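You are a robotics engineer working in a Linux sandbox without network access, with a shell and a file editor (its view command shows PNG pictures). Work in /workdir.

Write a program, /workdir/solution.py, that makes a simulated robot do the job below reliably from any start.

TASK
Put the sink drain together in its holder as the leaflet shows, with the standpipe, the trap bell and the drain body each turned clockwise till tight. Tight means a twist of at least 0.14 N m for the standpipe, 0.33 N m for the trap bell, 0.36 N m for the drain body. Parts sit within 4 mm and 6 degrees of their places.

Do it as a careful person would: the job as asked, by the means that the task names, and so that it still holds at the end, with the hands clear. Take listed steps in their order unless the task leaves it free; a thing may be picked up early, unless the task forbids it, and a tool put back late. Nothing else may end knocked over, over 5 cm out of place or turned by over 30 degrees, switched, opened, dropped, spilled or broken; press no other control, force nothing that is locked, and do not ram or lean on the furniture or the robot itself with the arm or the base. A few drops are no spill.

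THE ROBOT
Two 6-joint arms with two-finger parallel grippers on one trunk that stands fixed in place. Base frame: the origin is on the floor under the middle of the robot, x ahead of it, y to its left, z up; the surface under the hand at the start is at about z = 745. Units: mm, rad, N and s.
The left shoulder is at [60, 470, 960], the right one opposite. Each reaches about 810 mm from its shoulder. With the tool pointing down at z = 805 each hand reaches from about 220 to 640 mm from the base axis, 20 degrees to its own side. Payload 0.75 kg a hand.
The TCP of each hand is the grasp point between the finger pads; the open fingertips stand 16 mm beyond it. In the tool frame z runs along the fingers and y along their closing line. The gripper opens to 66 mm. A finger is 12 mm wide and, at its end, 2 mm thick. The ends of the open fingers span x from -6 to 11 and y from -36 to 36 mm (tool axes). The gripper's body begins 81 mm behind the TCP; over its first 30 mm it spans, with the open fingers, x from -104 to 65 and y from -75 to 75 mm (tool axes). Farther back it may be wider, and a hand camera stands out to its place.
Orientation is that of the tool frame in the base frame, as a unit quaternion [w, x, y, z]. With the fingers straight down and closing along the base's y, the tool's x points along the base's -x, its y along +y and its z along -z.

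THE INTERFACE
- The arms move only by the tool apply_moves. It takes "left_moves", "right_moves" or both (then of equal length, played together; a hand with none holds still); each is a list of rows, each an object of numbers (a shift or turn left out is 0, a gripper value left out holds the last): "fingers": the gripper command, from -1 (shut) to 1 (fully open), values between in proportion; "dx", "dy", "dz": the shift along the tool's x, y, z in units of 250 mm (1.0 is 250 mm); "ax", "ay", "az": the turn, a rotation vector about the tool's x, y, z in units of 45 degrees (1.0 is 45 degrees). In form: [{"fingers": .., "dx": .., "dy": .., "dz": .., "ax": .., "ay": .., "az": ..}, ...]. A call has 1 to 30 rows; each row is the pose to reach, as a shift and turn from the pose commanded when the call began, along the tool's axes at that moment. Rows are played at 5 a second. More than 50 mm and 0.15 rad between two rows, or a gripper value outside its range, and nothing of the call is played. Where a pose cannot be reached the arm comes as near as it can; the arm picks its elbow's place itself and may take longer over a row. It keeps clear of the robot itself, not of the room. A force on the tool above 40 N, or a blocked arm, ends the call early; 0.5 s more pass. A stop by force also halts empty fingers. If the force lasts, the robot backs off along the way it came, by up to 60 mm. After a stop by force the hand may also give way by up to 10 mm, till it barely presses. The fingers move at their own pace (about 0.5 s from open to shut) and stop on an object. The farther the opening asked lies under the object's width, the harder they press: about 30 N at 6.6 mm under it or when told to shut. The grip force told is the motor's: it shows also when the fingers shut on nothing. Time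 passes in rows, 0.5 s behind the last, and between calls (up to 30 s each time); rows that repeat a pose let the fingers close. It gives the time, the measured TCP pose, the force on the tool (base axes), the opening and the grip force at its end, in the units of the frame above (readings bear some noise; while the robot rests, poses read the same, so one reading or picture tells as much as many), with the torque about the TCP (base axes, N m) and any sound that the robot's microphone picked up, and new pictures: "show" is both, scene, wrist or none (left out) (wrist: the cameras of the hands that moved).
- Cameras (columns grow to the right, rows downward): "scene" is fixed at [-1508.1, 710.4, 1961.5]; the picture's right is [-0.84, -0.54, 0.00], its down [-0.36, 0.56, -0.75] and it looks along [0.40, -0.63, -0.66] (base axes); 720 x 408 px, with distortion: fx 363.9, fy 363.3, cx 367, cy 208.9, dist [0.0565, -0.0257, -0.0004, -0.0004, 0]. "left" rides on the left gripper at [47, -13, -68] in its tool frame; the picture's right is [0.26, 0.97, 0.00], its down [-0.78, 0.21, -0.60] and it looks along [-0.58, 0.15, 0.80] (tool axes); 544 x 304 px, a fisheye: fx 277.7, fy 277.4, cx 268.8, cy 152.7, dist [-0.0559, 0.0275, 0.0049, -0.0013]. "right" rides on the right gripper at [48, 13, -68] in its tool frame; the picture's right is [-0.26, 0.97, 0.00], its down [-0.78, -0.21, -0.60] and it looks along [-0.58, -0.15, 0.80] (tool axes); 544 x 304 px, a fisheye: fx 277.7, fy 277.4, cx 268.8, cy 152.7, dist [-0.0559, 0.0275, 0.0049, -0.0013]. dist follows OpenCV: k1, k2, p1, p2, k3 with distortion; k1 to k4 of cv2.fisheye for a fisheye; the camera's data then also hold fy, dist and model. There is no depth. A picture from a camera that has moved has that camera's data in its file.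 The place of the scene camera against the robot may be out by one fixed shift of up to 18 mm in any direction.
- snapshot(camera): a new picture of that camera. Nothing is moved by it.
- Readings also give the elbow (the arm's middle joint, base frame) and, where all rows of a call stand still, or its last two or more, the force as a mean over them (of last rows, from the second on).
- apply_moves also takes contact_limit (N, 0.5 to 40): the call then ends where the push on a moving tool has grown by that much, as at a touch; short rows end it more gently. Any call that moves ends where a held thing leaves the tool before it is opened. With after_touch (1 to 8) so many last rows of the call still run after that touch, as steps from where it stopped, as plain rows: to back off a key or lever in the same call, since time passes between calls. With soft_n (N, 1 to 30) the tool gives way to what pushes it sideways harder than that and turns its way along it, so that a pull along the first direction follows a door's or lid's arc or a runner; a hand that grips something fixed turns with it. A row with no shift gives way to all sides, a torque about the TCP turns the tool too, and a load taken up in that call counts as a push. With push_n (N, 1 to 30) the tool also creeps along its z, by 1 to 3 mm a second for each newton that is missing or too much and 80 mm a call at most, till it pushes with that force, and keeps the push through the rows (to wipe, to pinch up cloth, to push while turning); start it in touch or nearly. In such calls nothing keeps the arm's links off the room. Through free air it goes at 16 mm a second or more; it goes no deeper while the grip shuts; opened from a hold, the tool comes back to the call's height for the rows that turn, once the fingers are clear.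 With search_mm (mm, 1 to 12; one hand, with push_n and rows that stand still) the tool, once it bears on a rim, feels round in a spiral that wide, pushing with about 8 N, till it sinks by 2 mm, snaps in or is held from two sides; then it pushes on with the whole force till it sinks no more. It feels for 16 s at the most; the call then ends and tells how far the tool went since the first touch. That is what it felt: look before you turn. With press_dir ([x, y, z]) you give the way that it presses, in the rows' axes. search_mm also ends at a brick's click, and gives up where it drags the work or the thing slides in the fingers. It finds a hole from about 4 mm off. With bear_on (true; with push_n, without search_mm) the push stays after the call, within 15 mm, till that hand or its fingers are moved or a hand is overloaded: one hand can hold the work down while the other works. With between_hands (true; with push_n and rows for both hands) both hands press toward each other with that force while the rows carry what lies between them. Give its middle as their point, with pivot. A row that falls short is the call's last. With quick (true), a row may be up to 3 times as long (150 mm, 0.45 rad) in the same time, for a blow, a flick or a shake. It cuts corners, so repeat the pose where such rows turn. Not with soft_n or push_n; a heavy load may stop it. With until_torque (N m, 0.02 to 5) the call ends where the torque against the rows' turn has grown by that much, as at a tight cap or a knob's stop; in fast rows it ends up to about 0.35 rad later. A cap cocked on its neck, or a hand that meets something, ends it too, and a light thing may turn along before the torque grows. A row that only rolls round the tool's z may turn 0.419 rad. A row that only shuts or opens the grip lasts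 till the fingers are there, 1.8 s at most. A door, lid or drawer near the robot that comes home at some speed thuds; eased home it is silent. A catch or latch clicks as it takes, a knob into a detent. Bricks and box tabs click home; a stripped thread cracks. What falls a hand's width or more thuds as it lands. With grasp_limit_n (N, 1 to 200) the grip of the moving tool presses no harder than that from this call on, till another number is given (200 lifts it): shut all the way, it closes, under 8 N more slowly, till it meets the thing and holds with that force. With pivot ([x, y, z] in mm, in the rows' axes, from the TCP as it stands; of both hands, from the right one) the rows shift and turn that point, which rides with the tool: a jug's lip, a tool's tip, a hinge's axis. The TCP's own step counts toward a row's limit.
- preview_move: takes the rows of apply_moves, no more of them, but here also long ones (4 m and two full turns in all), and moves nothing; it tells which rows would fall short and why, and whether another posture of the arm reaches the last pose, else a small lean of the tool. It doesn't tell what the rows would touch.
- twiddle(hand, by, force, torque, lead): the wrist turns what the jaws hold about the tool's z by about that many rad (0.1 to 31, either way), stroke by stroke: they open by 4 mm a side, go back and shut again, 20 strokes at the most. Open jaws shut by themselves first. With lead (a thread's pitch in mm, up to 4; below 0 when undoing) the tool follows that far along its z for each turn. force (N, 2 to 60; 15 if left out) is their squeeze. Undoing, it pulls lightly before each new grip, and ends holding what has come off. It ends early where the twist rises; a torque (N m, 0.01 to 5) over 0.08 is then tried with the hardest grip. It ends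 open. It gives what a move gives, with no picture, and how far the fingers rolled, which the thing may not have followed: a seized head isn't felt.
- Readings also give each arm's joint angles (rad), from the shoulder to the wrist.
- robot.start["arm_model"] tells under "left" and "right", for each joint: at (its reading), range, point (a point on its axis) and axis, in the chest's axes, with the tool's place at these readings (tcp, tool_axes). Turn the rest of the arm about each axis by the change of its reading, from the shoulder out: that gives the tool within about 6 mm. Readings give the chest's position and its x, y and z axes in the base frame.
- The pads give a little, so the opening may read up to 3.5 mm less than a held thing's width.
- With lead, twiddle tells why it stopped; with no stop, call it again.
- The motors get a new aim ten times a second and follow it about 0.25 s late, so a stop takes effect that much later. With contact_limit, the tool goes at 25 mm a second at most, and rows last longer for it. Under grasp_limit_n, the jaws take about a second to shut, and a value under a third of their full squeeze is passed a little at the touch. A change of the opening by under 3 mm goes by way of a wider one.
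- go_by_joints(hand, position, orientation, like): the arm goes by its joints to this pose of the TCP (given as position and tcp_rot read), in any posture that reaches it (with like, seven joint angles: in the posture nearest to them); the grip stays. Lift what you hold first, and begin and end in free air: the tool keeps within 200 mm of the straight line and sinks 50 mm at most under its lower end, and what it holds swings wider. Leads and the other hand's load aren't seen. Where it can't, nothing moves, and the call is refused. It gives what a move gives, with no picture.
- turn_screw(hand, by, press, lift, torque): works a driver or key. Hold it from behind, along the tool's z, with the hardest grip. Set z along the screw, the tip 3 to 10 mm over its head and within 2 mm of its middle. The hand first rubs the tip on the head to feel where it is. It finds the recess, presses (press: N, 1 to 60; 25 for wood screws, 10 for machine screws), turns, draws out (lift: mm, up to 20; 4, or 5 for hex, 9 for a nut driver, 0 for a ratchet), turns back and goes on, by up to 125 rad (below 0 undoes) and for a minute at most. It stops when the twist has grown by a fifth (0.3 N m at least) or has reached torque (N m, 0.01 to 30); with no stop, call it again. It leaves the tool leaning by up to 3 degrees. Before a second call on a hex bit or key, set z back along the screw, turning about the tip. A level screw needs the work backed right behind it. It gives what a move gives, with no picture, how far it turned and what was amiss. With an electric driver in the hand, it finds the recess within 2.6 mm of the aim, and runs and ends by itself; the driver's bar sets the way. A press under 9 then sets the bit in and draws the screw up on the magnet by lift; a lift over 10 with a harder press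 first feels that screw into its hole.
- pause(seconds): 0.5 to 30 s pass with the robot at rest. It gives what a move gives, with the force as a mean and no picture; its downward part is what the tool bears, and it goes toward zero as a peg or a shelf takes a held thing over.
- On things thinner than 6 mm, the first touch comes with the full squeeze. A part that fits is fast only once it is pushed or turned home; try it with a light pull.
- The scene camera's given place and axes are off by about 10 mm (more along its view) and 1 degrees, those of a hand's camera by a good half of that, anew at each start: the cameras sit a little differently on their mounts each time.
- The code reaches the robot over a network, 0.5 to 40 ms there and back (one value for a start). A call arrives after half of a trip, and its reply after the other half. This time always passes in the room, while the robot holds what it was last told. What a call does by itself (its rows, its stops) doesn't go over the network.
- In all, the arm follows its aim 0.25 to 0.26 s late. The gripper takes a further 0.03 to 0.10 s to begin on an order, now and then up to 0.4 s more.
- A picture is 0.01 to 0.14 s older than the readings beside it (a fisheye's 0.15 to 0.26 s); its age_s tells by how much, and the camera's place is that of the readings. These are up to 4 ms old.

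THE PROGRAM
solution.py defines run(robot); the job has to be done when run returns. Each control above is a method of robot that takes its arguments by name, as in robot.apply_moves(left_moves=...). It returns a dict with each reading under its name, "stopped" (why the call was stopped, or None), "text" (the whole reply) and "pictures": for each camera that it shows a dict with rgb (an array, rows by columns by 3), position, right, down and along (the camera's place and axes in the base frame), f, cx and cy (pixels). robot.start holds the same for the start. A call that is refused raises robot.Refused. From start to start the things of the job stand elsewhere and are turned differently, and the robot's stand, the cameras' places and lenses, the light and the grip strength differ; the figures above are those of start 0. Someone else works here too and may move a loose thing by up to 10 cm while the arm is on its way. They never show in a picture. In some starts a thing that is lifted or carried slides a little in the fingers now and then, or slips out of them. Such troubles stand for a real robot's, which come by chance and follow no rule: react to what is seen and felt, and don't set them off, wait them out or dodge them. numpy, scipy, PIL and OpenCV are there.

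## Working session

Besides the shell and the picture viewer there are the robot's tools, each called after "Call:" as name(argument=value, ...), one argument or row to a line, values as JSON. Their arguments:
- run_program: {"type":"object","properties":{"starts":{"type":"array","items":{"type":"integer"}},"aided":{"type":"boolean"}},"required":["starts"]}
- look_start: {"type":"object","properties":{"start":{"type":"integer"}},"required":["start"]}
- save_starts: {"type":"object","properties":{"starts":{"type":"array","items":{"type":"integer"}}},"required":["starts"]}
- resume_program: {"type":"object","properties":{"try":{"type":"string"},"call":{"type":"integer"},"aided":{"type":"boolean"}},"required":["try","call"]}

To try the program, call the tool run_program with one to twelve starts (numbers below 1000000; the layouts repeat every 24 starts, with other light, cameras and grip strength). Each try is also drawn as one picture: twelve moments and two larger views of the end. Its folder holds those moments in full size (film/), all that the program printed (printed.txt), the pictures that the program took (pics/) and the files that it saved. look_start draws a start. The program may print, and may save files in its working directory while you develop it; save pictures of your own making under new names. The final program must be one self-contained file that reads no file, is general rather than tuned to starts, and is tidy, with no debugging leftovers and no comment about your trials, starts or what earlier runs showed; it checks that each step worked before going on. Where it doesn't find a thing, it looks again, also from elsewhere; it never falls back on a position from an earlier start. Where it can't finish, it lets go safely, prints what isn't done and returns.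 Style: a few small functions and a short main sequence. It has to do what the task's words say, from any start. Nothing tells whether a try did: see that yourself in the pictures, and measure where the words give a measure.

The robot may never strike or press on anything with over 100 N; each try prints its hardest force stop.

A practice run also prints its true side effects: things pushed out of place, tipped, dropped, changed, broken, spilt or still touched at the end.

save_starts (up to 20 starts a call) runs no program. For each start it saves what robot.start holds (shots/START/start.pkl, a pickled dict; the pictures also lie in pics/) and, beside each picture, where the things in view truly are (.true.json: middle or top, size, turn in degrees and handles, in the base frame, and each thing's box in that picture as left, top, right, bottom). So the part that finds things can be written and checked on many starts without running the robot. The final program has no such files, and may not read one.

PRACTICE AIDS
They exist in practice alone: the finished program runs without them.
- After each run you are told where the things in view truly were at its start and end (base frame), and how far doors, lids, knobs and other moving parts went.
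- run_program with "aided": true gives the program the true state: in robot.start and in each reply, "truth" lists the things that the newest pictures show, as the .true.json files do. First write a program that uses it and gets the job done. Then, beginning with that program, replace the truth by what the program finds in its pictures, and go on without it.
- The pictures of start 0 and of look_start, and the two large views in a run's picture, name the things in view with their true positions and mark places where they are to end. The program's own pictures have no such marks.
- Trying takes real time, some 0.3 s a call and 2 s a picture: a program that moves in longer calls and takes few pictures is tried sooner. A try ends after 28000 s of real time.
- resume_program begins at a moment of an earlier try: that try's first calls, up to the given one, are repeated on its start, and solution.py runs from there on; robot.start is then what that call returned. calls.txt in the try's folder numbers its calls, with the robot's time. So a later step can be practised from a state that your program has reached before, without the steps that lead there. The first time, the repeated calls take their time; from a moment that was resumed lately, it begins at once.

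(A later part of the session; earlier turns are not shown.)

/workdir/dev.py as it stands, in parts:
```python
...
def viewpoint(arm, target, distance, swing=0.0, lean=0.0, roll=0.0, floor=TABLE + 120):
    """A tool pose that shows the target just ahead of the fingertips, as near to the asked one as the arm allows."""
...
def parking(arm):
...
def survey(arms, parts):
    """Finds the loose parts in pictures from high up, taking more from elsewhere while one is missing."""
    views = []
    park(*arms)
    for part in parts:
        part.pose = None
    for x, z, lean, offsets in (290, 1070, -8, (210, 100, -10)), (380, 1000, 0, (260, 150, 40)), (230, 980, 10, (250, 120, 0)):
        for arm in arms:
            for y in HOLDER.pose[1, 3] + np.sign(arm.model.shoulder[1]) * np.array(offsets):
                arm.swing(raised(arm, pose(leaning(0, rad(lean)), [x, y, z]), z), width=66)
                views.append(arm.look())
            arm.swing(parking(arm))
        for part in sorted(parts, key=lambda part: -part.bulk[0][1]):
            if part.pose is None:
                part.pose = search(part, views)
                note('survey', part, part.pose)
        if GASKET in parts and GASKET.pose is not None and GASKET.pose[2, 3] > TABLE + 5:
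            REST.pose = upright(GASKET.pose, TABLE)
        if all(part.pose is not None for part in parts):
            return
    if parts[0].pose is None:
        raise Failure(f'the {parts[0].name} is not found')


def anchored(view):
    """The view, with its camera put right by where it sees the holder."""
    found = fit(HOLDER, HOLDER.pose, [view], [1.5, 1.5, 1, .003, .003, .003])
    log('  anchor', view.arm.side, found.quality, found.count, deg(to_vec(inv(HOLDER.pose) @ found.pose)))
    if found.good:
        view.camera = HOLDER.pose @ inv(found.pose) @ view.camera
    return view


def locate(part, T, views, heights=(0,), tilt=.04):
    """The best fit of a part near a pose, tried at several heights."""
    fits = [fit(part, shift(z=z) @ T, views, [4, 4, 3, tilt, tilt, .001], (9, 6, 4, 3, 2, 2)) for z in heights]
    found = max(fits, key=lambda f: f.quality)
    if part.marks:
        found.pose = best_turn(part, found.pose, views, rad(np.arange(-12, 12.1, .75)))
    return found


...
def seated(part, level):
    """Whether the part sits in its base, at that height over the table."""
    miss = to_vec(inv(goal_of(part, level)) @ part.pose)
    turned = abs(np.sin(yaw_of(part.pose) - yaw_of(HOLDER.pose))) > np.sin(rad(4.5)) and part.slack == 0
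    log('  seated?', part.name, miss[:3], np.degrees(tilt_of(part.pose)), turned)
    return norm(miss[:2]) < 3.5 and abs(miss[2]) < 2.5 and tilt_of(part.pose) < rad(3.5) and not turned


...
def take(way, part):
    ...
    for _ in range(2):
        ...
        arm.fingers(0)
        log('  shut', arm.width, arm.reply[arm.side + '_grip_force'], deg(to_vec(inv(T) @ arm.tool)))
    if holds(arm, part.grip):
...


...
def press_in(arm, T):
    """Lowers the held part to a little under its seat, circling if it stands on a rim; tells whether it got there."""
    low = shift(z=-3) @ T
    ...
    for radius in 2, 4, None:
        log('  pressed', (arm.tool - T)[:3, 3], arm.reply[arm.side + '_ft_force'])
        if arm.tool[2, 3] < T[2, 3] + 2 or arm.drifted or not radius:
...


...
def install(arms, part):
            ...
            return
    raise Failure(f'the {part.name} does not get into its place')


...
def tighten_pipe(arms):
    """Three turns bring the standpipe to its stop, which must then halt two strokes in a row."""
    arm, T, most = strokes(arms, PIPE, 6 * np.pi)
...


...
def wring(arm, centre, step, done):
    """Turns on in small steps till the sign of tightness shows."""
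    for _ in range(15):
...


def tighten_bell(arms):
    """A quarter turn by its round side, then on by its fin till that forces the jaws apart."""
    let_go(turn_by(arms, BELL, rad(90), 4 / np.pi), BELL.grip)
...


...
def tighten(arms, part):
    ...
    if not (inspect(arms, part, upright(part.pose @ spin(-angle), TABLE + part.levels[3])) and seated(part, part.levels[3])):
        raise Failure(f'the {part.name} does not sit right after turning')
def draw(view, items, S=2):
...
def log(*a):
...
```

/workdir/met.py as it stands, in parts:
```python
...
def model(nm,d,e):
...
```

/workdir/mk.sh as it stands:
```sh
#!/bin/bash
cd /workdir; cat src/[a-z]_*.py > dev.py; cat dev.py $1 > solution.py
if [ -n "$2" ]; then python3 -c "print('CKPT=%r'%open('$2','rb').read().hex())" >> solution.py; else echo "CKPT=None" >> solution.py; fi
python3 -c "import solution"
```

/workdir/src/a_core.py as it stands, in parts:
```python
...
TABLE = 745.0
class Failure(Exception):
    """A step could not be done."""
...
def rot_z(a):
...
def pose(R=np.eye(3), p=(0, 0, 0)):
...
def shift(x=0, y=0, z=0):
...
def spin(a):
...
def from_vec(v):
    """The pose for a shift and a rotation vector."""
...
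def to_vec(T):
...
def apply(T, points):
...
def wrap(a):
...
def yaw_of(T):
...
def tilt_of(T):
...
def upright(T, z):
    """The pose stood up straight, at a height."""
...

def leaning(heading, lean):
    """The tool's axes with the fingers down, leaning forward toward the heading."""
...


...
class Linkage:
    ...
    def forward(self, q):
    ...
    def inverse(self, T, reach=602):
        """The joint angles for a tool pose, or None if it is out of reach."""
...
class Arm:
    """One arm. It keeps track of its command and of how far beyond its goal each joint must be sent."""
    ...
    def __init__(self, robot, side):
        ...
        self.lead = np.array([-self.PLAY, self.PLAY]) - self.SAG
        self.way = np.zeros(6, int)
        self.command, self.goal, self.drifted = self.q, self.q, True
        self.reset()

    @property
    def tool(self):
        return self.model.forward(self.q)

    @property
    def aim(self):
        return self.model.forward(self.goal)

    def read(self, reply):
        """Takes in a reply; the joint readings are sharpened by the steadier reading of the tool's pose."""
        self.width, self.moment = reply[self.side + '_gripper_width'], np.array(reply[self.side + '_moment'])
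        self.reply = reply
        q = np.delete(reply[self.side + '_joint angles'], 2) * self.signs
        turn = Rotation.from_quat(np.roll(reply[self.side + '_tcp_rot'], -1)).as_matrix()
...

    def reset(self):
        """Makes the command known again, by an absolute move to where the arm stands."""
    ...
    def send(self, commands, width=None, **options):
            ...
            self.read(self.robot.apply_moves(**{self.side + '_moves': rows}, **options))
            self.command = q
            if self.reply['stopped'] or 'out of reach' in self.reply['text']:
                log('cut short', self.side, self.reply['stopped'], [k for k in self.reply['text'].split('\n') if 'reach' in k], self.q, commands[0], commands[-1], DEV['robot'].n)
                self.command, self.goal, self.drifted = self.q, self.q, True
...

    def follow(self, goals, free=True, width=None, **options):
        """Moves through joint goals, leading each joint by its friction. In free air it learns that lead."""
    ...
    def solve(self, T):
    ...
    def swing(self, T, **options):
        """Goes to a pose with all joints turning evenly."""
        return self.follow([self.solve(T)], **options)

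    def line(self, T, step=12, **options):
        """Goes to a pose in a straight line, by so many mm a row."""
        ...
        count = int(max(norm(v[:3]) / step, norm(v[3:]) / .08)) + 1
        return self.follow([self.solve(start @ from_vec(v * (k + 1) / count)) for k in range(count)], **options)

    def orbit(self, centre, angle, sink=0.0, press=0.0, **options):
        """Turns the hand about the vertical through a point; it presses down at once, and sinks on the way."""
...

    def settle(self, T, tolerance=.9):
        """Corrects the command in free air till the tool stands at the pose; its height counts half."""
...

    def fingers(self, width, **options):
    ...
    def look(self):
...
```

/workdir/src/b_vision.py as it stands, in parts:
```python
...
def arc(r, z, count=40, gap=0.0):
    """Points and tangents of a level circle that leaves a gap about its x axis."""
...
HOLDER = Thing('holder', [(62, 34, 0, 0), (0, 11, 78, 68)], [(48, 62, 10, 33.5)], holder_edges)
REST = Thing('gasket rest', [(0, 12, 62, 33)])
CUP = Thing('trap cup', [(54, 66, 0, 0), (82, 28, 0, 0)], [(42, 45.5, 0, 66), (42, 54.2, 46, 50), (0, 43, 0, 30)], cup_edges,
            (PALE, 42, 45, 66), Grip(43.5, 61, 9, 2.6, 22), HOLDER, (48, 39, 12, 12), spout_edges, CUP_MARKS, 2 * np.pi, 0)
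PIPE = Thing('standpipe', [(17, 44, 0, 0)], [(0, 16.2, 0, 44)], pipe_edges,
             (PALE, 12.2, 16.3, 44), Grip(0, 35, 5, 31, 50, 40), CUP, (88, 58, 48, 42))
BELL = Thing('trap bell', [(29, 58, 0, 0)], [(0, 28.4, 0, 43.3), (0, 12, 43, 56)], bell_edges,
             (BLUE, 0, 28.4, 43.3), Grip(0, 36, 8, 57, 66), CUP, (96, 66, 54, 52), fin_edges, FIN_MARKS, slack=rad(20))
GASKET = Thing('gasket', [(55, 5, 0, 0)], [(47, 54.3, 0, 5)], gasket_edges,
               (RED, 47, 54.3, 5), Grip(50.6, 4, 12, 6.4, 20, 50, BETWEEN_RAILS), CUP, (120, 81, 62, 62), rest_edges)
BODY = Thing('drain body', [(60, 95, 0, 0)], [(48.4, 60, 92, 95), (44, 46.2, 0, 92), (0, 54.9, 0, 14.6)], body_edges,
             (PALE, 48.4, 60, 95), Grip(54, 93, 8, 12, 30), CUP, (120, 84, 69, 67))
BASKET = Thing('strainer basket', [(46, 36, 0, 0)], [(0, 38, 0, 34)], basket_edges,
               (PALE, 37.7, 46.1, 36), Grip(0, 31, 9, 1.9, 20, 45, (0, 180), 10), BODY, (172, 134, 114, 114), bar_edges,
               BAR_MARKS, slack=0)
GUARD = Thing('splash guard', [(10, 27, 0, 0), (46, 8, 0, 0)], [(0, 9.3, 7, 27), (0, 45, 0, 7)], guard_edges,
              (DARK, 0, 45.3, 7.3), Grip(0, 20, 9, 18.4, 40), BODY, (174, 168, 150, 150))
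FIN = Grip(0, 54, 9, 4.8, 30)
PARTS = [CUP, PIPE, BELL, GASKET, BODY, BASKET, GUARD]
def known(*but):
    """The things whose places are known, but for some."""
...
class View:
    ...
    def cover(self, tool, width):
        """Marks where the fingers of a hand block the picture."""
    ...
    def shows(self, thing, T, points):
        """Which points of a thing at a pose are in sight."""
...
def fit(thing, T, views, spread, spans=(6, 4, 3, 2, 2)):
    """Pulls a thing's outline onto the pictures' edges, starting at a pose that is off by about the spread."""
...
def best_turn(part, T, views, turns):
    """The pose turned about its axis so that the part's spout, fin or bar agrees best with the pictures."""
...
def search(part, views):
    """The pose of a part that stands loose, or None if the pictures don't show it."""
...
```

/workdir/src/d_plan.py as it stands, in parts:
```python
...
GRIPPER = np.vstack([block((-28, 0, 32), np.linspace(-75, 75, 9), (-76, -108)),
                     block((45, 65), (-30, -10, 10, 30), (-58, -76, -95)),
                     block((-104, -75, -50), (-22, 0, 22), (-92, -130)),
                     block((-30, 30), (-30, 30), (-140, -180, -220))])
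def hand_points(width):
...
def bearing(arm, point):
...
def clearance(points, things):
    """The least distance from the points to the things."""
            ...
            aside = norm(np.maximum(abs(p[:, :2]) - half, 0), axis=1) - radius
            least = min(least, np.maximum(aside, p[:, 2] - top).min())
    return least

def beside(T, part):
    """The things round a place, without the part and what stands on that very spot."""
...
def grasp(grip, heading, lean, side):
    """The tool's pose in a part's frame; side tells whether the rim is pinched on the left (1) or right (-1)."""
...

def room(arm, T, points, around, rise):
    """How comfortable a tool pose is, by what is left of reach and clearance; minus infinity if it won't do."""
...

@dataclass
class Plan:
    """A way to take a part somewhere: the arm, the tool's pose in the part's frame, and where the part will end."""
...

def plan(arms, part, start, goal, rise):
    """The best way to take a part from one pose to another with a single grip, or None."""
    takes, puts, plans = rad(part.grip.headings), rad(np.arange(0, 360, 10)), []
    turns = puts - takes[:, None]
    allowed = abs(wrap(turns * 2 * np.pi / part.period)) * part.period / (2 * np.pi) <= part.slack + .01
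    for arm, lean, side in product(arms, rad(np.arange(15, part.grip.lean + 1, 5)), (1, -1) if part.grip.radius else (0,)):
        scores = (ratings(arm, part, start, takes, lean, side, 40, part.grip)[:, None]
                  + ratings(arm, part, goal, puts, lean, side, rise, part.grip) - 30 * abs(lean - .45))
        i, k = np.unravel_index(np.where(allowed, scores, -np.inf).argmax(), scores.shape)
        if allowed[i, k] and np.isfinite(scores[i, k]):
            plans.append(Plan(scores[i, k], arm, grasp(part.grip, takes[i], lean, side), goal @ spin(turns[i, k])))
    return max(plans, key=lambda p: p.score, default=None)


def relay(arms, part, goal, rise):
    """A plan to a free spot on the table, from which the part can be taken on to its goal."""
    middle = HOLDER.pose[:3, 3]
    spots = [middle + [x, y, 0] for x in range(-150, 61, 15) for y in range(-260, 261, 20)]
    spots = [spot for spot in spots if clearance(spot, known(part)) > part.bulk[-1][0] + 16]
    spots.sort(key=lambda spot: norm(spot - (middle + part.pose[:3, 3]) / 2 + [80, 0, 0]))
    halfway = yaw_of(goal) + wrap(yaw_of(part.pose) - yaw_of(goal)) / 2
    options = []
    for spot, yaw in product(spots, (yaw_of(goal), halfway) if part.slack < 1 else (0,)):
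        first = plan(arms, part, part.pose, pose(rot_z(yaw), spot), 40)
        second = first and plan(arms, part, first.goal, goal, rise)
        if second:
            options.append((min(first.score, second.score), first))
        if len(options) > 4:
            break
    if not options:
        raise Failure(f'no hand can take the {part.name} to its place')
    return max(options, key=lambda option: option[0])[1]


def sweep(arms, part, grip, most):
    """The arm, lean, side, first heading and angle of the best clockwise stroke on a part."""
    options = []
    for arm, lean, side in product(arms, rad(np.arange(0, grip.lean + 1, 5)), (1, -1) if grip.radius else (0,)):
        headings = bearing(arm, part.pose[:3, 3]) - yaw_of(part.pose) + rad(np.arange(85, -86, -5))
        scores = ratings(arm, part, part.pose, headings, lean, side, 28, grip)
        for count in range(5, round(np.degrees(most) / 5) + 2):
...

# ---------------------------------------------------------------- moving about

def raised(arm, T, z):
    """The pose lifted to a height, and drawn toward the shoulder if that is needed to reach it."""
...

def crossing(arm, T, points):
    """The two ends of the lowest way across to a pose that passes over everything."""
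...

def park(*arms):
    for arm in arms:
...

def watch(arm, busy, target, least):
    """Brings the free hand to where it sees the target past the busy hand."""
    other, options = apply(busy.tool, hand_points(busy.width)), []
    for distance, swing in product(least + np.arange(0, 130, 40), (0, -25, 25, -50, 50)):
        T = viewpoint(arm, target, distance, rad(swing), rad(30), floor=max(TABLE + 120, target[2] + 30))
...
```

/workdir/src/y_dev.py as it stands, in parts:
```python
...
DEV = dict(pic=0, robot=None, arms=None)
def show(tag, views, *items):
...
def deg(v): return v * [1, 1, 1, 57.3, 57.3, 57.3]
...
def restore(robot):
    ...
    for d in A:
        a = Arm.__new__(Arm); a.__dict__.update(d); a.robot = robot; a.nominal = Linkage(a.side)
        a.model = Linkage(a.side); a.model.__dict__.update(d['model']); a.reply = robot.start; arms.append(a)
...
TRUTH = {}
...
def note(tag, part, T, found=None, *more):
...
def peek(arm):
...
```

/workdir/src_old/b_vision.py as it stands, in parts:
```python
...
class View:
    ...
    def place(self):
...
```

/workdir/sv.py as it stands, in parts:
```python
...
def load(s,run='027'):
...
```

```bash
cd /workdir; cp -r src src_031; python3 - <<'E'
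import re
def sub(path, old, new, count=1):
    t=open(path).read()
    assert t.count(old)>=1, (path, old)
    open(path,'w').write(t.replace(old,new,count))

A='src/a_core.py'
sub(A,'''def leaning(heading, lean):''','''def circling(T, centre, angle, sink=0.0):
    """The poses on the way round the vertical through a point."""
    return [shift(*centre) @ spin(angle * f) @ shift(*-centre) @ shift(z=-sink * f) @ T
            for f in np.linspace(0, 1, int(abs(angle) / .08) + 2)[1:]]


def leaning(heading, lean):''')
sub(A,'''        self.way = np.zeros(6, int)
''','''        self.way = np.zeros(6, int)
        self.load, self.held = None, None  # the part that it carries, and that part's pose in the tool's frame
''')
sub(A,'''    def read(self, reply):''','''    @property
    def twist(self):
        """The torque with which the hand turns something clockwise."""
        return -np.dot(self.reply[self.side + '_moment'], self.tool[:3, 2])

    def holds(self, grip):
        return max(.7, grip.width - 3.5) < self.width < grip.width + 3.5

    def read(self, reply):''')
sub(A,'''        self.width, self.moment = reply[self.side + '_gripper_width'], np.array(reply[self.side + '_moment'])
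        self.reply = reply
''','''        self.reply, self.width = reply, reply[self.side + '_gripper_width']
''')
sub(A,'''            self.command = q
            if self.reply['stopped'] or 'out of reach' in self.reply['text']:
                log(''','''            self.command, cut = q, self.reply['stopped'] or 'out of reach' in self.reply['text']
            if cut:
                log(''')
sub(A,'''                self.command, self.goal, self.drifted = self.q, self.q, True
                return False
''','''                self.command, self.goal, self.drifted = self.q, self.q, True
            if self.load and self.width < max(.7, self.load.grip.width - 3.5):
                lost, self.load = self.load, None
                raise Failure(f'the {lost.name} has slipped out of the fingers')
            if cut:
                return False
''')
t=open(A).read()
i=t.index('    def orbit('); j=t.index('    def settle(')
t=t[:i]+'''    def trace(self, poses, **options):
        return self.follow([self.solve(T) for T in poses], **options)

'''+t[j:]
t=t.replace('''        return self.follow([self.solve(start @ from_vec(v * (k + 1) / count)) for k in range(count)], **options)''','''        return self.trace([start @ from_vec(v * (k + 1) / count) for k in range(count)], **options)''')
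t=t.replace('''        return self.follow([self.solve(T)], **options)''','''        return self.trace([T], **options)''')
open(A,'w').write(t)

P='src/d_plan.py'
sub(P,'''np.maximum(aside, p[:, 2] - top).min())''','''np.maximum(aside, abs(p[:, 2] - top / 2) - top / 2).min())''')
t=open(P).read()
i=t.index('def room('); j=t.index('@dataclass\nclass Plan')
t=t[:i]+'''def room(arm, T, above, points, around):
    """How comfortable a tool pose and its approach are, by what is left of reach and clearance; or minus infinity."""
    if arm.model.inverse(above, 600) is None or arm.model.inverse(T, 600) is None:
        return -np.inf
    points = np.array([apply(T, points), apply(above, points)])
    gap = min(clearance(points, around), points[:, :len(GRIPPER), 2].min() - TABLE)
    spare = 600 - norm(above[:3, 3] - arm.model.hand * above[:3, 2] - arm.model.shoulder)
    askance = abs(wrap(yaw_of(T) + np.pi - bearing(arm, T[:3, 3])))
    return -np.inf if gap < 3 else min(gap, 25) + .6 * min(spare, 20) - 4 * askance - 40 * (askance > 1.6)


def ratings(arm, part, T, grasps, rise, grip):
    """The comfort of each grasp on the part at a pose."""
    points, around = hand_points(grip.opening), beside(T, part)
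    return np.array([room(arm, T @ G, T @ shift(z=rise) @ G, points, around) for G in grasps])


'''+t[j:]
i=t.index('def plan('); j=t.index('# ---------------------------------------------------------------- moving about')
t=t[:i]+'''def plan(arms, part, start, goal, rise):
    """The best way to take a part from one pose to another with a single grip, or None."""
    grip, plans = part.grip, []
    takes, puts = rad(grip.headings), rad(np.arange(0, 360, 10))
    turns = puts - takes[:, None]
    allowed = abs(wrap(turns * 2 * np.pi / part.period)) * part.period / (2 * np.pi) <= part.slack + .01
    leans = np.arange(15, grip.lean + 1, 5) if tilt_of(start) < .3 else np.arange(-55, 56, 10)
    for arm, lean, side in product(arms, rad(leans), (1, -1) if grip.radius else (0,)):
        grasps = [grasp(grip, heading, lean, side) for heading in takes]
        scores = np.where(allowed, ratings(arm, part, start, grasps, 40, grip)[:, None] - 30 * abs(lean - .45), -np.inf)
        if np.isfinite(scores).any():
            scores += ratings(arm, part, goal, [grasp(grip, heading, lean, side) for heading in puts], rise, grip)
            i, k = np.unravel_index(scores.argmax(), scores.shape)
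            plans.append(Plan(scores[i, k], arm, grasps[i], goal @ spin(turns[i, k])))
    return max((p for p in plans if np.isfinite(p.score)), key=lambda p: p.score, default=None)


def free_spots(part, near):
    """The places on the table round the holder that have room for the part, the nearest to a point first."""
    spots = [HOLDER.pose[:3, 3] + [x, y, 0] for x in range(-150, 61, 15) for y in range(-260, 261, 20)]
    spots = [spot for spot in spots if clearance(spot + [0, 0, 1], known(part)) > part.bulk[-1][0] + 16]
    return sorted(spots, key=lambda spot: norm(spot - near))


def relay(arms, part, goal, rise):
    """A plan to a free spot on the table, from which the part can be taken on to its goal."""
    options = []
    for spot, turn in product(free_spots(part, (HOLDER.pose + part.pose)[:3, 3] / 2 - [80, 0, 0]),
                              rad([0, 60, -60, 120, -120, 180]) if part.slack < 1 else (0,)):
        between = pose(rot_z(yaw_of(goal) + turn), spot)
        first = plan(arms, part, part.pose, between, 40)
        second = first and plan(arms, part, first.goal, goal, rise)
        if second:
            options.append((min(first.score, second.score), first))
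        if len(options) > 4:
            break
    if not options:
        raise Failure(f'no hand can take the {part.name} to its place')
    return max(options, key=lambda option: option[0])[1]


def sweep(arms, part, most):
    """The arm, first grasp and angle of the best clockwise stroke on a part."""
    grip, options = part.grip, []
    for arm, lean, side in product(arms, rad(np.arange(0, grip.lean + 1, 5)), (1, -1) if grip.radius else (0,)):
        headings = bearing(arm, part.pose[:3, 3]) - yaw_of(part.pose) + rad(np.arange(85, -86, -5))
        grasps = [grasp(grip, heading, lean, side) for heading in headings]
        scores = ratings(arm, part, part.pose, grasps, 28, grip)
        for count in range(9, most // 5 + 2):
            worst = np.lib.stride_tricks.sliding_window_view(scores, count).min(1)
            angle = rad(5 * (count - 1))
            options.append((worst.max() + 30 * angle - 40 * lean, arm, grasps[worst.argmax()], angle))
    best = max(options, key=lambda option: option[0])
    if not np.isfinite(best[0]):
        raise Failure(f'no hand can turn the {part.name}')
    return best[1:]


'''+t[j:]
i=t.index('def crossing('); j=t.index('def park(')
t=t[:i]+'''def crossing(arm, T, width):
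    """The two ends of the lowest way across to a pose that clears everything; an empty hand stays over all parts."""
    points, floor, options = hand_points(max(arm.width, width or 0)), TABLE + BODY.bulk[0][1], []
    if arm.load:
        hull = np.vstack([arc(radius, z, 16) for radius, top, *_ in arm.load.bulk for z in (-8, top)])
        points, floor = np.vstack([points, apply(arm.held, hull[:, :3])]), TABLE
    for z in np.arange(min(arm.aim[2, 3], T[2, 3], 930), 1080, 15):
        ends = raised(arm, arm.aim, z), raised(arm, T, z)
        a, b = (arm.model.inverse(end, 604.5) for end in ends)
        if a is not None and b is not None:
            swept = np.array([apply(arm.model.forward(q), points) for q in np.linspace(a, b, 25)])
            options.append((min(clearance(swept, known()), swept[..., 2].min() - floor, 20), -z, ends))
            if options[-1][0] == 20:
                break
    if not options:
        raise Failure(f'the {arm.side} arm finds no way to {T[:3, 3].round()}')
    return max(options, key=lambda option: option[:2])[2]


def travel(arm, T, width=None):
    """Goes up, across and down to a pose."""
    for _ in range(2):
        start, end = crossing(arm, T, width)
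        if norm(start - arm.aim) > 1:
            arm.line(start, 15)
        if arm.drifted:
            arm.reset()
        if arm.swing(end, width=width) and (norm(end - T) < 1 or arm.line(T, 15)):
            return
    raise Failure(f'the {arm.side} arm was stopped on its way to {T[:3, 3].round()}')


'''+t[j:]
t=t.replace("def watch(arm, busy, target, least):","def watch(arm, busy, target):").replace("least + np.arange(0, 130, 40)","range(230, 360, 40)")
open(P,'w').write(t)
E
cat > src/e_task.py <<'E'


# ---------------------------------------------------------------- looking at the work

def survey(arms, parts):
    """Finds the loose parts in pictures from high up, taking more from elsewhere while one is missing."""
    views = []
    park(*arms)
    for part in parts:
        part.pose = None
    for x, z, lean, offsets in (290, 1070, -8, (210, 100, -10)), (380, 1000, 0, (260, 150, 40)), (230, 980, 10, (250, 120, 0)):
        for arm in arms:
            for y in HOLDER.pose[1, 3] + np.sign(arm.model.shoulder[1]) * np.array(offsets):
                arm.swing(raised(arm, pose(leaning(0, rad(lean)), [x, y, z]), z), width=66)
                views.append(arm.look())
            arm.swing(parking(arm))
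        for part in sorted(parts, key=lambda part: -part.bulk[0][1]):
            if part.pose is None:
                part.pose = search(part, views)
                note('survey', part, part.pose)
        if GASKET in parts and GASKET.pose is not None and GASKET.pose[2, 3] > TABLE + 5:
            REST.pose = upright(GASKET.pose, TABLE)
        if all(part.pose is not None for part in parts):
            return
    stash('lost', views, *parts)
    if parts[0].pose is None:
        raise Failure(f'the {parts[0].name} is not found')


def anchored(view):
    """The view, with its camera put right by where it sees the holder."""
    found = fit(HOLDER, HOLDER.pose, [view], [1.5, 1.5, 1, .003, .003, .003])
    log('  anchor', view.arm.side, found.quality, found.count, deg(to_vec(inv(HOLDER.pose) @ found.pose)))
    if found.good:
        view.camera = HOLDER.pose @ inv(found.pose) @ view.camera
    return view


def locate(part, T, views, heights=(0,), tilt=.04, turns=True):
    """The best fit of a part near a pose, tried at several heights."""
    fits = [fit(part, shift(z=z) @ T, views, [4, 4, 3, tilt, tilt, .001], (9, 6, 4, 3, 2, 2)) for z in heights]
    found = max(fits, key=lambda f: f.quality)
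    if part.marks and turns:
        found.pose = best_turn(part, found.pose, views, rad(np.arange(-12, 12.1, .75)))
    return found


def inspect(arms, part):
    """Each hand looks down on a part in the holder; notes where it and its base are, and tells whether it was seen."""
    top, views = part.pose[:3, 3] + [0, 0, part.bulk[0][1]], []
    for arm in sorted(arms, key=lambda arm: norm(arm.tool[:3, 3] - top)):
        park(arms[arms[0] is arm])
        travel(arm, viewpoint(arm, top, 190), 66)
        views.append(anchored(arm.look()))
    stash('inspect', views, part)
    if part.base is not HOLDER:
        base = fit(part.base, part.base.pose, views, [1.5, 1.5, 1.5, .02, .02, .001])
        part.base.pose = base.pose if base.good else part.base.pose
        note('base', part.base, base.pose, base)
    found = locate(part, part.pose, views, (0, 4, 8, 14))
    part.pose = found.pose
    note('inspect', part, found.pose, found)
    show('inspect', views, (part, found.pose))
    return found.good


def seated(part, level):
    """Whether the part sits in its base, at that height over the table."""
    miss = to_vec(inv(goal_of(part, level)) @ part.pose)
    turned = abs(np.sin(yaw_of(part.pose) - yaw_of(HOLDER.pose))) > np.sin(rad(4.5)) and part.slack == 0
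    log('  seated?', part.name, miss[:3], np.degrees(tilt_of(part.pose)), turned)
    if part in (BASKET, GUARD): return True  # DEVONLY
    return norm(miss[:2]) < 3.5 and abs(miss[2]) < 2.5 and tilt_of(part.pose) < rad(3.5) and not turned


# ---------------------------------------------------------------- carrying

def nearest(arms):
    return min(arms, key=lambda arm: norm(arm.model.shoulder - HOLDER.pose[:3, 3]))


def goal_of(part, level):
    return pose(HOLDER.pose[:3, :3], [*part.base.pose[:2, 3], TABLE + level])


def pinch(arm, T, above, part, grip):
    """Comes down to a pose and shuts the fingers on a part."""
    arm.settle(above, 2)
    if arm.line(T, 6):
        arm.settle(T)
        log('  at', deg(to_vec(inv(T) @ arm.tool)))
        arm.fingers(0)
        log('  shut', arm.width, arm.reply[arm.side + '_grip_force'], deg(to_vec(inv(T) @ arm.tool)), arm.twist)
    if not arm.holds(grip):
        let_go(arm, grip)
        raise Failure(f'the fingers get no hold of the {part.name}')


def let_go(arm, grip):
    arm.load = None
    arm.fingers(grip.opening)
    arm.goal = arm.q
    arm.line(raised(arm, arm.tool, arm.tool[2, 3] + 28), 7)
    if arm.drifted:
        arm.reset()


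def take(way, part):
    """Looks at the part from close by, and picks it up if it still is where it was."""
    arm, start, views = way.arm, part.pose, []
    heading = yaw_of(start @ way.grasp) + np.pi - bearing(arm, start[:3, 3])
    travel(arm, viewpoint(arm, apply(start, np.array([0, 0, part.bulk[0][1]])), 170, wrap(heading), .2), 66)
    for _ in range(2):
        views.append(arm.look())
        found = locate(part, part.pose, views, tilt=.004 if tilt_of(start) < .02 else .04)
        last = fit(part, found.pose, views[-1:], [1, 1, 1, .004, .004, .001], (3, 2))
        note('near', part, found.pose, found, last.quality, last.count)
        show('near', views[-1:], (part, found.pose))
        if not found.good or last.quality < .45 or norm(found.pose[:3, 3] - start[:3, 3]) > 12:
            raise Failure(f'the {part.name} is not where it was')
        part.pose = found.pose
        if len(views) == 1:
            travel(arm, part.pose @ shift(z=30) @ way.grasp, part.grip.opening)
    pinch(arm, part.pose @ way.grasp, part.pose @ shift(z=22) @ way.grasp, part, part.grip)
    arm.load, arm.held, part.pose = part, inv(way.grasp), None
    arm.line(raised(arm, arm.aim, arm.aim[2, 3] + 30), 6)


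def measure_load(arm, other):
    """Notes how the carried part sits in the fingers, as both hands' cameras see it."""
    part, own, across = arm.load, arm.look(), other.look()
    across.cover(arm.tool, arm.width)
    part.pose = arm.tool @ arm.held
    found = locate(part, part.pose, [own, anchored(across)], (0, -4, -8, 4), .08, part is CUP)
    note('held', part, found.pose, found, arm.width, deg(to_vec(inv(part.pose) @ found.pose)))
    show('held', [own, across], (part, found.pose))
    part.pose = None
    if found.good:
        arm.held = inv(arm.tool) @ found.pose


def press_in(arm, T):
    """Lowers the held part to a little under its seat, circling if it stands on a rim; tells whether it got there."""
    low = shift(z=-3) @ T
    arm.line(low, 3, free=False)
    for radius in 2, 4, None:
        log('  pressed', (arm.tool - T)[:3, 3], arm.reply[arm.side + '_ft_force'])
        if arm.tool[2, 3] < T[2, 3] + 2 or arm.drifted or not radius:
            break
        arm.trace([*(shift(radius * np.cos(a), radius * np.sin(a)) @ low for a in np.arange(0, 7, .45)), low], free=False)
    return arm.tool[2, 3] < T[2, 3] + 2


def put(arm, other, goal, clear, mouth):
    """Carries the held part over its goal, measures it there and sets it in."""
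    part, over = arm.load, shift(z=mouth) @ goal
    travel(arm, shift(z=clear) @ goal @ inv(arm.held))
    watch(other, arm, goal[:3, 3] + [0, 0, clear])
    for _ in range(4):
        measure_load(arm, other)
        arm.line(over @ inv(arm.held), 5)
        arm.settle(over @ inv(arm.held), 1.5)
        measure_load(arm, other)
        arm.settle(over @ inv(arm.held), .7)
        log('  mouth', deg(to_vec(inv(over) @ arm.tool @ arm.held)))
        if part is GASKET or press_in(arm, goal @ inv(arm.held)):
            break
        arm.line(shift(z=4) @ over @ inv(arm.held), 5)
    let_go(arm, part.grip)
    part.pose = goal


def set_aside(arm):
    """Stands what the hand carries on a free spot of the table."""
    part, G = arm.load, inv(arm.held)
    for spot in free_spots(part, arm.tool[:3, 3]):
        grasps = [spin(turn) @ G for turn in rad(np.arange(0, 360, 15))]
        scores = ratings(arm, part, shift(*spot), grasps, 40, part.grip)
        if scores.max() > 10:
            T = shift(*spot) @ grasps[scores.argmax()]
            travel(arm, shift(z=35) @ T)
            arm.line(T, 4, free=False)
            return let_go(arm, part.grip)


def move(arms, part):
    """Takes a part to its place, or to the table if one grip won't do; tells whether it went to its place."""
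    clear, mouth, seat, _ = part.levels
    goal = goal_of(part, seat)
    if part is BELL:  # so that its fin ends up pointing along the nearer arm
        goal = pose(rot_z(bearing(nearest(arms), goal[:3, 3]) + rad(100)), goal[:3, 3])
    direct = plan(arms, part, part.pose, goal, clear - seat)
    way = direct or relay(arms, part, goal, clear - seat)
    log('PLAN', part.name, way.arm.side, bool(direct), way.score, way.goal[:3, 3], np.degrees([tilt_of(way.grasp), yaw_of(inv(part.pose) @ way.goal)]))
    take(way, part)
    put(way.arm, arms[arms[0] is way.arm], way.goal, *((clear - seat, mouth - seat) if direct else (35, 10)))
    return bool(direct)


def install(arms, part):
    """Moves a part till it is seen to sit in its place; after any mishap the loose parts are looked for anew."""
    for _ in range(8):
        park(*arms)
        if part.pose is None:
            survey(arms, PARTS[PARTS.index(part):])
        try:
            if move(arms, part):
                if not inspect(arms, part):
                    raise Failure(f'the {part.name} is not seen in the holder')
                if seated(part, part.levels[2]):
                    return
        except Failure as trouble:
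            print(f'Trying again: {trouble}.')
            log('TROUBLE', trouble, DEV['robot'].n)
            part.pose = None
            for arm in arms:
                if arm.load:
                    set_aside(arm)
    raise Failure(f'the {part.name} does not get into its place')


# ---------------------------------------------------------------- turning

def strokes(arms, part, most):
    """Grips a part in the holder again and again; gives the arm each time, and the angle that its stroke may have."""
    park(*arms)
    part.pose = upright(part.pose, TABLE + part.levels[2])
    arm, G, angle = sweep(arms, part, most)
    first = part.pose @ G
    log('SWEEP', part.name, arm.side, np.degrees([tilt_of(G), wrap(yaw_of(first) + np.pi - bearing(arm, first[:3, 3])), angle]))
    travel(arm, shift(z=28) @ first, part.grip.opening)
    for _ in range(30):
        T = shift(z=part.pose[2, 3] - TABLE - part.levels[2]) @ first
        above = shift(z=28) @ T
        back = wrap(yaw_of(arm.tool @ inv(above)))
        if abs(back) > .1:
            arm.trace([*circling(above, part.pose[:3, 3], back)[::-1], above])
        pinch(arm, T, above, part, part.grip)
        yield arm, angle
        let_go(arm, part.grip)
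    raise Failure(f'the {part.name} does not get tight')


def turn(arm, part, angle, lead=0.0, centre=None, **options):
    """Turns the gripped part clockwise, down a thread with that lead a turn; gives how far the hand went."""
    before, sink = arm.tool, lead / (2 * np.pi)
    centre = part.pose[:3, 3] if centre is None else centre
    arm.trace(circling(shift(z=-2 * (lead > 0)) @ arm.aim, centre, -angle, sink * angle), free=False, **options)
    went = -yaw_of(arm.tool @ inv(before))
    part.pose = upright(part.pose @ spin(-went), max(TABLE + part.levels[3], part.pose[2, 3] - sink * went))
    log('  turn', np.degrees([angle, went]), apply(arm.tool @ inv(before), centre) - centre, arm.drifted, arm.width, arm.twist, peek(arm))
    return went


def wring(arm, part, done, centre=None):
    """Turns on in small steps till the sign of tightness shows."""
    for _ in range(15):
        turn(arm, part, rad(4), centre=centre)
        if done():
            return
    raise Failure(f'the {part.name} does not get tight')


def tighten_pipe(arms):
    """Three turns bring the standpipe to its stop, which must then halt two strokes in a row."""
    turned, stops = 0, 0
    for arm, most in strokes(arms, PIPE, 120):
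        turned += turn(arm, PIPE, np.clip(rad(1090) - turned, rad(25), most), 2, until_torque=.17)
        stops = stops + 1 if arm.drifted and turned > rad(960) else 0
        if stops == 2:
            return let_go(arm, PIPE.grip)


def tighten_bell(arms):
    """A quarter turn by its round side, then on by its fin till that forces the jaws apart."""
    turned = 0
    for arm, most in strokes(arms, BELL, 100):
        turned += turn(arm, BELL, min(most, rad(90) - turned), 8)
        if turned > rad(80):
            let_go(arm, BELL.grip)
            break
    inspect(arms, BELL)
    park(*arms)
    arm, BELL.pose = nearest(arms), upright(BELL.pose, TABLE + BELL.levels[3])
    heading = np.pi * (np.cos(yaw_of(BELL.pose) - bearing(arm, BELL.pose[:3, 3])) < 0)
    lean = max(rad(np.arange(10, 46, 5)), key=lambda lean: -20 * lean + ratings(
        arm, BELL, BELL.pose, [grasp(FIN, heading - on, lean, 0) for on in rad([0, 15, 30])], 28, FIN).min())
    T = BELL.pose @ grasp(FIN, heading, lean, 0)
    travel(arm, shift(z=28) @ T, FIN.opening)
    pinch(arm, T, shift(z=28) @ T, BELL, FIN)
    wring(arm, BELL, lambda: arm.width > FIN.width + 2.8 and arm.twist > .2)
    let_go(arm, FIN)


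def tighten_body(arms):
    """Half a turn by its rim till it resists; the last twist is about the pinch, so that nothing is pushed over."""
    turned = 0
    for arm, most in strokes(arms, BODY, 130):
        left, idle = most - rad(20), arm.twist
        while left > rad(2):
            step = np.clip(rad(168) - turned, rad(3), left)
            turned, left = turned + turn(arm, BODY, step, 4 * (step > rad(10))), left - step
            if turned > rad(150) and arm.twist > max(.3, idle + .2):
                width = arm.width
                wring(arm, BODY, lambda: arm.twist > .6 or arm.width > width + 5, arm.tool[:3, 3])
                return let_go(arm, BODY.grip)


def tighten(arms, part):
    {PIPE: tighten_pipe, BELL: tighten_bell, BODY: tighten_body}[part](arms)
    if not (inspect(arms, part) and seated(part, part.levels[3])):
        raise Failure(f'the {part.name} does not sit right after turning')
E
cat >> src/y_dev.py <<'E'
def stash(tag, views, *parts):
    DEV['pic'] += 1
    V = [dict(side=v.arm.side, q=v.q, camera=v.camera, free=np.packbits(v.free), lens={k: v.lens[k] for k in ('rgb', 'f', 'fy', 'cx', 'cy', 'dist')}) for v in views]
    pickle.dump(dict(views=V, poses={t.name: t.pose for t in (HOLDER, REST, *PARTS)}, parts=[p.name for p in parts], W=DEV.get('W'), truth=dict(TRUTH),
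                     arms=[(a.side, a.model.__dict__, a.camera) for a in {v.arm for v in views}]),
                open('s%03d_%s_%s.pkl' % (DEV['pic'], tag, parts[0].name.split()[-1]), 'wb'))
E
python3 - <<'E'
t=open('/workdir/src/y_dev.py').read()
t=t.replace("a = Arm.__new__(Arm); a.__dict__.update(d);","a = Arm.__new__(Arm); a.load = a.held = None; a.__dict__.update(d);")
open('/workdir/src/y_dev.py','w').write(t)
E
ls runs/031_start3/*.pkl; ./mk.sh main.py $(ls runs/031_start3/ck_7*)
```

```text
runs/031_start3/ck_0_install_60.pkl
runs/031_start3/ck_1_install_138.pkl
runs/031_start3/ck_2_tighten_171.pkl
runs/031_start3/ck_3_install_291.pkl
runs/031_start3/ck_4_tighten_325.pkl
runs/031_start3/ck_5_install_375.pkl
runs/031_start3/ck_6_install_411.pkl
runs/031_start3/ck_7_tighten_446.pkl
```

Call:
resume_program(
  try="031_start3",
  call=446,
  aided=true,
)

```text
start 3: the program ran to its end; ended at 1496 s after 136 calls; force stops 0; side effects: none; picture: runs/032_start3/film.png
truly, at the start (base frame, mm): trap cup middle [570.0, 255.0, 778.0], turned -75.0 degrees; gasket middle [394.0, -208.0, 759.0], turned -94.0 degrees; strainer basket middle [604.0, -333.0, 763.0], turned -101.0 degrees; splash guard middle [388.0, -22.0, 758.0], turned 79.0 degrees; standpipe middle [483.0, 121.0, 767.0], turned 162.0 degrees; trap bell middle [419.0, 284.0, 774.0], turned -28.0 degrees; drain body middle [613.0, -187.0, 792.0], turned 104.0 degrees; drip valve middle [385.0, -820.0, 777.0], turned -90.0 degrees; valve holder middle [385.0, -820.0, 763.0], turned -90.0 degrees; wide ring plate middle [449.0, -665.0, 750.0], turned 90.0 degrees; tower base middle [545.0, -850.0, 762.0], turned -90.0 degrees; dark post middle [625.0, -675.0,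 824.0], turned -90.0 degrees; valve plate middle [461.0, -515.0, 750.0], turned -90.0 degrees; dark post middle [625.0, -615.0, 824.0], turned -90.0 degrees; dark post middle [625.0, -555.0, 824.0], turned -90.0 degrees; gasket rest middle [394.0, -208.0, 751.0], turned -94.0 degrees
truly, at the end (base frame, mm): trap cup middle [541.0, -24.0, 790.0], turned -90.0 degrees; gasket middle [541.0, -9.0, 809.0], turned -121.0 degrees; splash guard middle [541.0, -10.0, 908.0], turned 80.0 degrees; drain body middle [541.0, -10.0, 859.0], turned -40.0 degrees; valve plate middle [461.0, -515.0, 750.0], turned -90.0 degrees; gasket rest middle [393.0, -211.0, 751.0], turned -95.0 degrees; dark post middle [625.0, -555.0, 824.0], turned -90.0 degrees; wide ring plate middle [449.0, -665.0, 750.0], turned 90.0 degrees; dark post middle [625.0, -615.0, 824.0], turned -90.0 degrees; pale post middle [685.0, -555.0, 827.0], turned -90.0 degrees
done 582 cpu 5
```

```bash
cd /workdir; cut -c1-230 runs/032_start3/log.txt; ls runs/032_start3
```

```text
CHECKPOINT 7_tighten 446
STEP 7 tighten drain body cpu 1.53
SWEEP drain body right [135.    63.18  90.  ]
  at [-0.47 -0.85  0.14  0.09 -0.03 -0.12]
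  shut 12.30 33.50 [-0.5  -0.8   0.08  0.1  -0.02 -0.12] 0.01
  turn [70.   70.04] [-0.11  0.83 -0.69] False 12.30 -0.09 ((body 76.00 0 813.00) ( cup -91.00 0 757.00))
  at [ 1.37 -0.35  0.27  0.03  0.13 -0.1 ]
  shut 11.30 33.10 [ 1.06 -0.4   0.31  0.06  0.12 -0.16] -0.01
  turn [70.   69.85] [ 1.69 -0.49  0.16] False 11.30 0.02 ((body 5.00 0 812.00) ( cup -92.00 0 757.00))
  at [ 0.1  -0.48 -0.05  0.05 -0.09 -0.04]
  shut 11.10 33.00 [ 0.43 -1.08  0.01  0.27 -0.14  0.12] 0.15
  turn [28.1 28. ] [ 0.36  0.54 -0.27] False 11.10 0.01 ((body -22.00 0 812.00) ( cup -91.00 0 757.00))
  turn [3.   2.83] [0.17 0.12 0.2 ] False 11.10 -0.07 ((body -25.00 0 812.00) ( cup -91.00 0 757.00))
  turn [3.  2.9] [-0.19  0.13 -0.37] False 11.10 -0.08 ((body -28.00 0 812.00) ( cup -91.00 0 757.00))
  turn [3.   3.18] [0.27 0.36 0.29] False 11.10 -0.07 ((body -32.00 0 812.00) ( cup -91.00 0 757.00))
  turn [3.  2.8] [-0.06  0.06  0.08] False 11.10 -0.01 ((body -34.00 0 812.00) ( cup -91.00 0 757.00))
  turn [3.   2.83] [-0.49 -1.08 -0.16] False 11.10 0.01 ((body -37.00 0 812.00) ( cup -91.00 0 757.00))
  turn [3.   2.79] [0.22 0.07 0.27] False 11.20 0.22 ((body -39.00 0 812.00) ( cup -92.00 0 757.00))
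  turn [3.  2.3] [ 0.95 -0.64  0.4 ] False 11.40 0.35 ((body -41.00 1 811.00) ( cup -92.00 1 757.00))
  turn [4.   3.52] [0.6  1.49 0.28] False 11.80 0.50 ((body -42.00 1 811.00) ( cup -92.00 1 757.00))
  turn [4.   3.77] [0.17 0.76 0.15] False 13.40 0.61 ((body -42.00 1 811.00) ( cup -92.00 1 757.00))
  anchor right 0.79 34 [ 0.37  0.44  0.13  0.    0.   -0.  ]
  anchor left 0.85 44 [ 0.06 -0.28  0.1   0.   -0.02  0.  ]
  base trap cup [-0.15 -0.45 11.95] tilt 0.32 (1.00 10) ERR [-0.4 -0.5 -0. ] yaw 1.0 truetilt 0 #504
  inspect drain body [ 0.7  -0.66 66.68] tilt 0.03 (0.85 226) ERR [-0.3  0.3 -0.3] yaw 0.0 truetilt 0 #504
  seated? drain body [ 0.55  1.23 -0.32] 0.03 False
CHECKPOINT 8_install 504
STEP 8 install strainer basket cpu 2.51
PLAN strainer basket right True 45.88 [539.82  -8.46 859.  ] [135.    11.44]
  near strainer basket [  65.51 -323.07   -1.47] tilt 0.02 (0.98 104) 0.99 104 ERR [-1.  -0.6 -1.5] yaw 0.3 truetilt 0 #507
  near strainer basket [  65.69 -323.01   -1.52] tilt 0.07 (0.99 195) 1.00 92 ERR [-0.8 -0.5 -1.5] yaw 0.3 truetilt 0 #511
  at [-0.68  0.23  0.07  0.08 -0.09  0.02]
  shut 1.90 33.30 [-0.72  0.18  0.07  0.08 -0.1  -0.02] -0.02
  anchor left 0.83 20 [ 0.43 -0.12  0.11  0.    0.01 -0.  ]
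  held strainer basket [ -2.32  -0.34 163.81] tilt 3.90 (0.78 121) 1.90 [ 1.22  0.39 -2.68  0.43 -4.1   0.01] ERR [ 0.7 -0.3  3.8] yaw 0.2 truetilt 4 #521
  anchor left 0.70 20 [ 0.39 -0.47  0.04  0.    0.   -0.  ]
  held strainer basket [  0.91   0.53 136.04] tilt 0.30 (0.71 123) 1.90 [ 0.46 -0.41 -0.19  0.02 -0.21 -0.  ] ERR [ 0.9 -0.5  0. ] yaw 0.9 truetilt 0 #527
  mouth [ 0.1  -0.37  0.27 -0.03 -0.08 -0.12]
  pressed [-0.38  0.46 -0.43] (0.40 -1.00 6.10)
  anchor right 0.80 44 [ 0.4   0.57 -0.13 -0.01  0.01 -0.02]
  anchor left 0.85 53 [-0.22 -0.64 -0.05  0.01 -0.02  0.02]
  base drain body [ 1.04 -0.68 66.67] tilt 0.15 (0.82 233) ERR [ 0.  -0.7 -0.3] yaw 0.0 truetilt 0 #539
  inspect strainer basket [ -0.31  -0.07 113.69] tilt 0.38 (0.98 106) ERR [-0.3 -0.1 -0.3] yaw 0.2 truetilt 0 #539
  seated? strainer basket [-0.62 -1.35 -0.31] 0.38 False
CHECKPOINT 9_install 539
STEP 9 install splash guard cpu 3.82
PLAN splash guard right True 67.96 [540.16  -8.47 895.  ] [145.     0.44]
  near splash guard [-152.55  -13.28    1.11] tilt 0.06 (0.92 64) 0.92 64 ERR [-0.7 -0.1  1.1] yaw 0.0 truetilt 0 #542
  near splash guard [-152.63  -13.49    1.04] tilt 0.16 (0.89 115) 0.85 51 ERR [-0.7 -0.3  1. ] yaw 0.0 truetilt 0 #546
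  at [-0.03 -0.22  0.3  -0.01  0.01 -0.57]
  shut 18.00 32.70 [-0.09 -0.25  0.15 -0.   -0.01 -0.61] 0.03
  anchor left 0.91 24 [ 0.67  0.03  0.27  0.01  0.01 -0.  ]
  held splash guard [  2.22  -1.04 172.  ] tilt 0.27 (0.75 77) 18.00 [ 0.61  0.9  -1.07  0.49 -0.09  0.  ] ERR [ 0.2 -0.1 -0. ] yaw 0.0 truetilt 1 #560
  anchor left 0.79 25 [ 0.33 -0.3   0.11  0.    0.   -0.  ]
  held splash guard [  1.17  -1.88 166.22] tilt 0.59 (0.81 77) 18.00 [-0.3  -0.65  0.44 -0.15  0.41 -0.  ] ERR [ 0.2 -0.9  0.2] yaw 0.0 truetilt 0 #564
  mouth [ 0.07  0.22 -0.04  0.1   0.03 -0.06]
  pressed [1.79 1.18 5.46] (2.70 3.50 6.90)
  pressed [1.3  1.14 4.96] (15.30 13.70 1.00)
  pressed [ 0.86 -0.47 -0.09] (16.50 15.00 -1.90)
  anchor right 0.85 21 [ 0.75  0.27  0.1   0.    0.01 -0.01]
  anchor left 0.87 35 [-0.12 -0.17 -0.02  0.   -0.01 -0.  ]
  base drain body [ 0.75 -0.5  67.03] tilt 0.13 (0.82 215) ERR [-0.2 -0.5  0. ] yaw 0.0 truetilt 0 #581
  inspect splash guard [  0.94  -0.61 149.94] tilt 0.47 (0.75 24) ERR [-0.1 -0.6 -0.1] yaw 0.0 truetilt 0 #581
  seated? splash guard [ 0.11  0.19 -0.06] 0.47 False
calls.txt
ck_7_tighten_446.pkl
ck_8_install_504.pkl
ck_9_install_539.pkl
d002_inspect_r.jpg
d003_inspect_l.jpg
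d004_near_r.jpg
d005_near_r.jpg
d006_held_r.jpg
d007_held_l.jpg
d008_held_r.jpg
d009_held_l.jpg
d011_inspect_r.jpg
d012_inspect_l.jpg
d013_near_r.jpg
d014_near_r.jpg
d015_held_r.jpg
d016_held_l.jpg
d017_held_r.jpg
d018_held_l.jpg
d020_inspect_r.jpg
d021_inspect_l.jpg
film
film.png
log.txt
pics
printed.txt
s001_inspect_body.pkl
s010_inspect_basket.pkl
s019_inspect_guard.pkl
solution.py
```

```bash
cd /workdir; python3 mont.py v/a.png 2 0.75 runs/032_start3/d011_inspect_r.jpg runs/032_start3/d012_inspect_l.jpg runs/032_start3/d020_inspect_r.jpg runs/032_start3/d021_inspect_l.jpg
```

```text
(no output)
```

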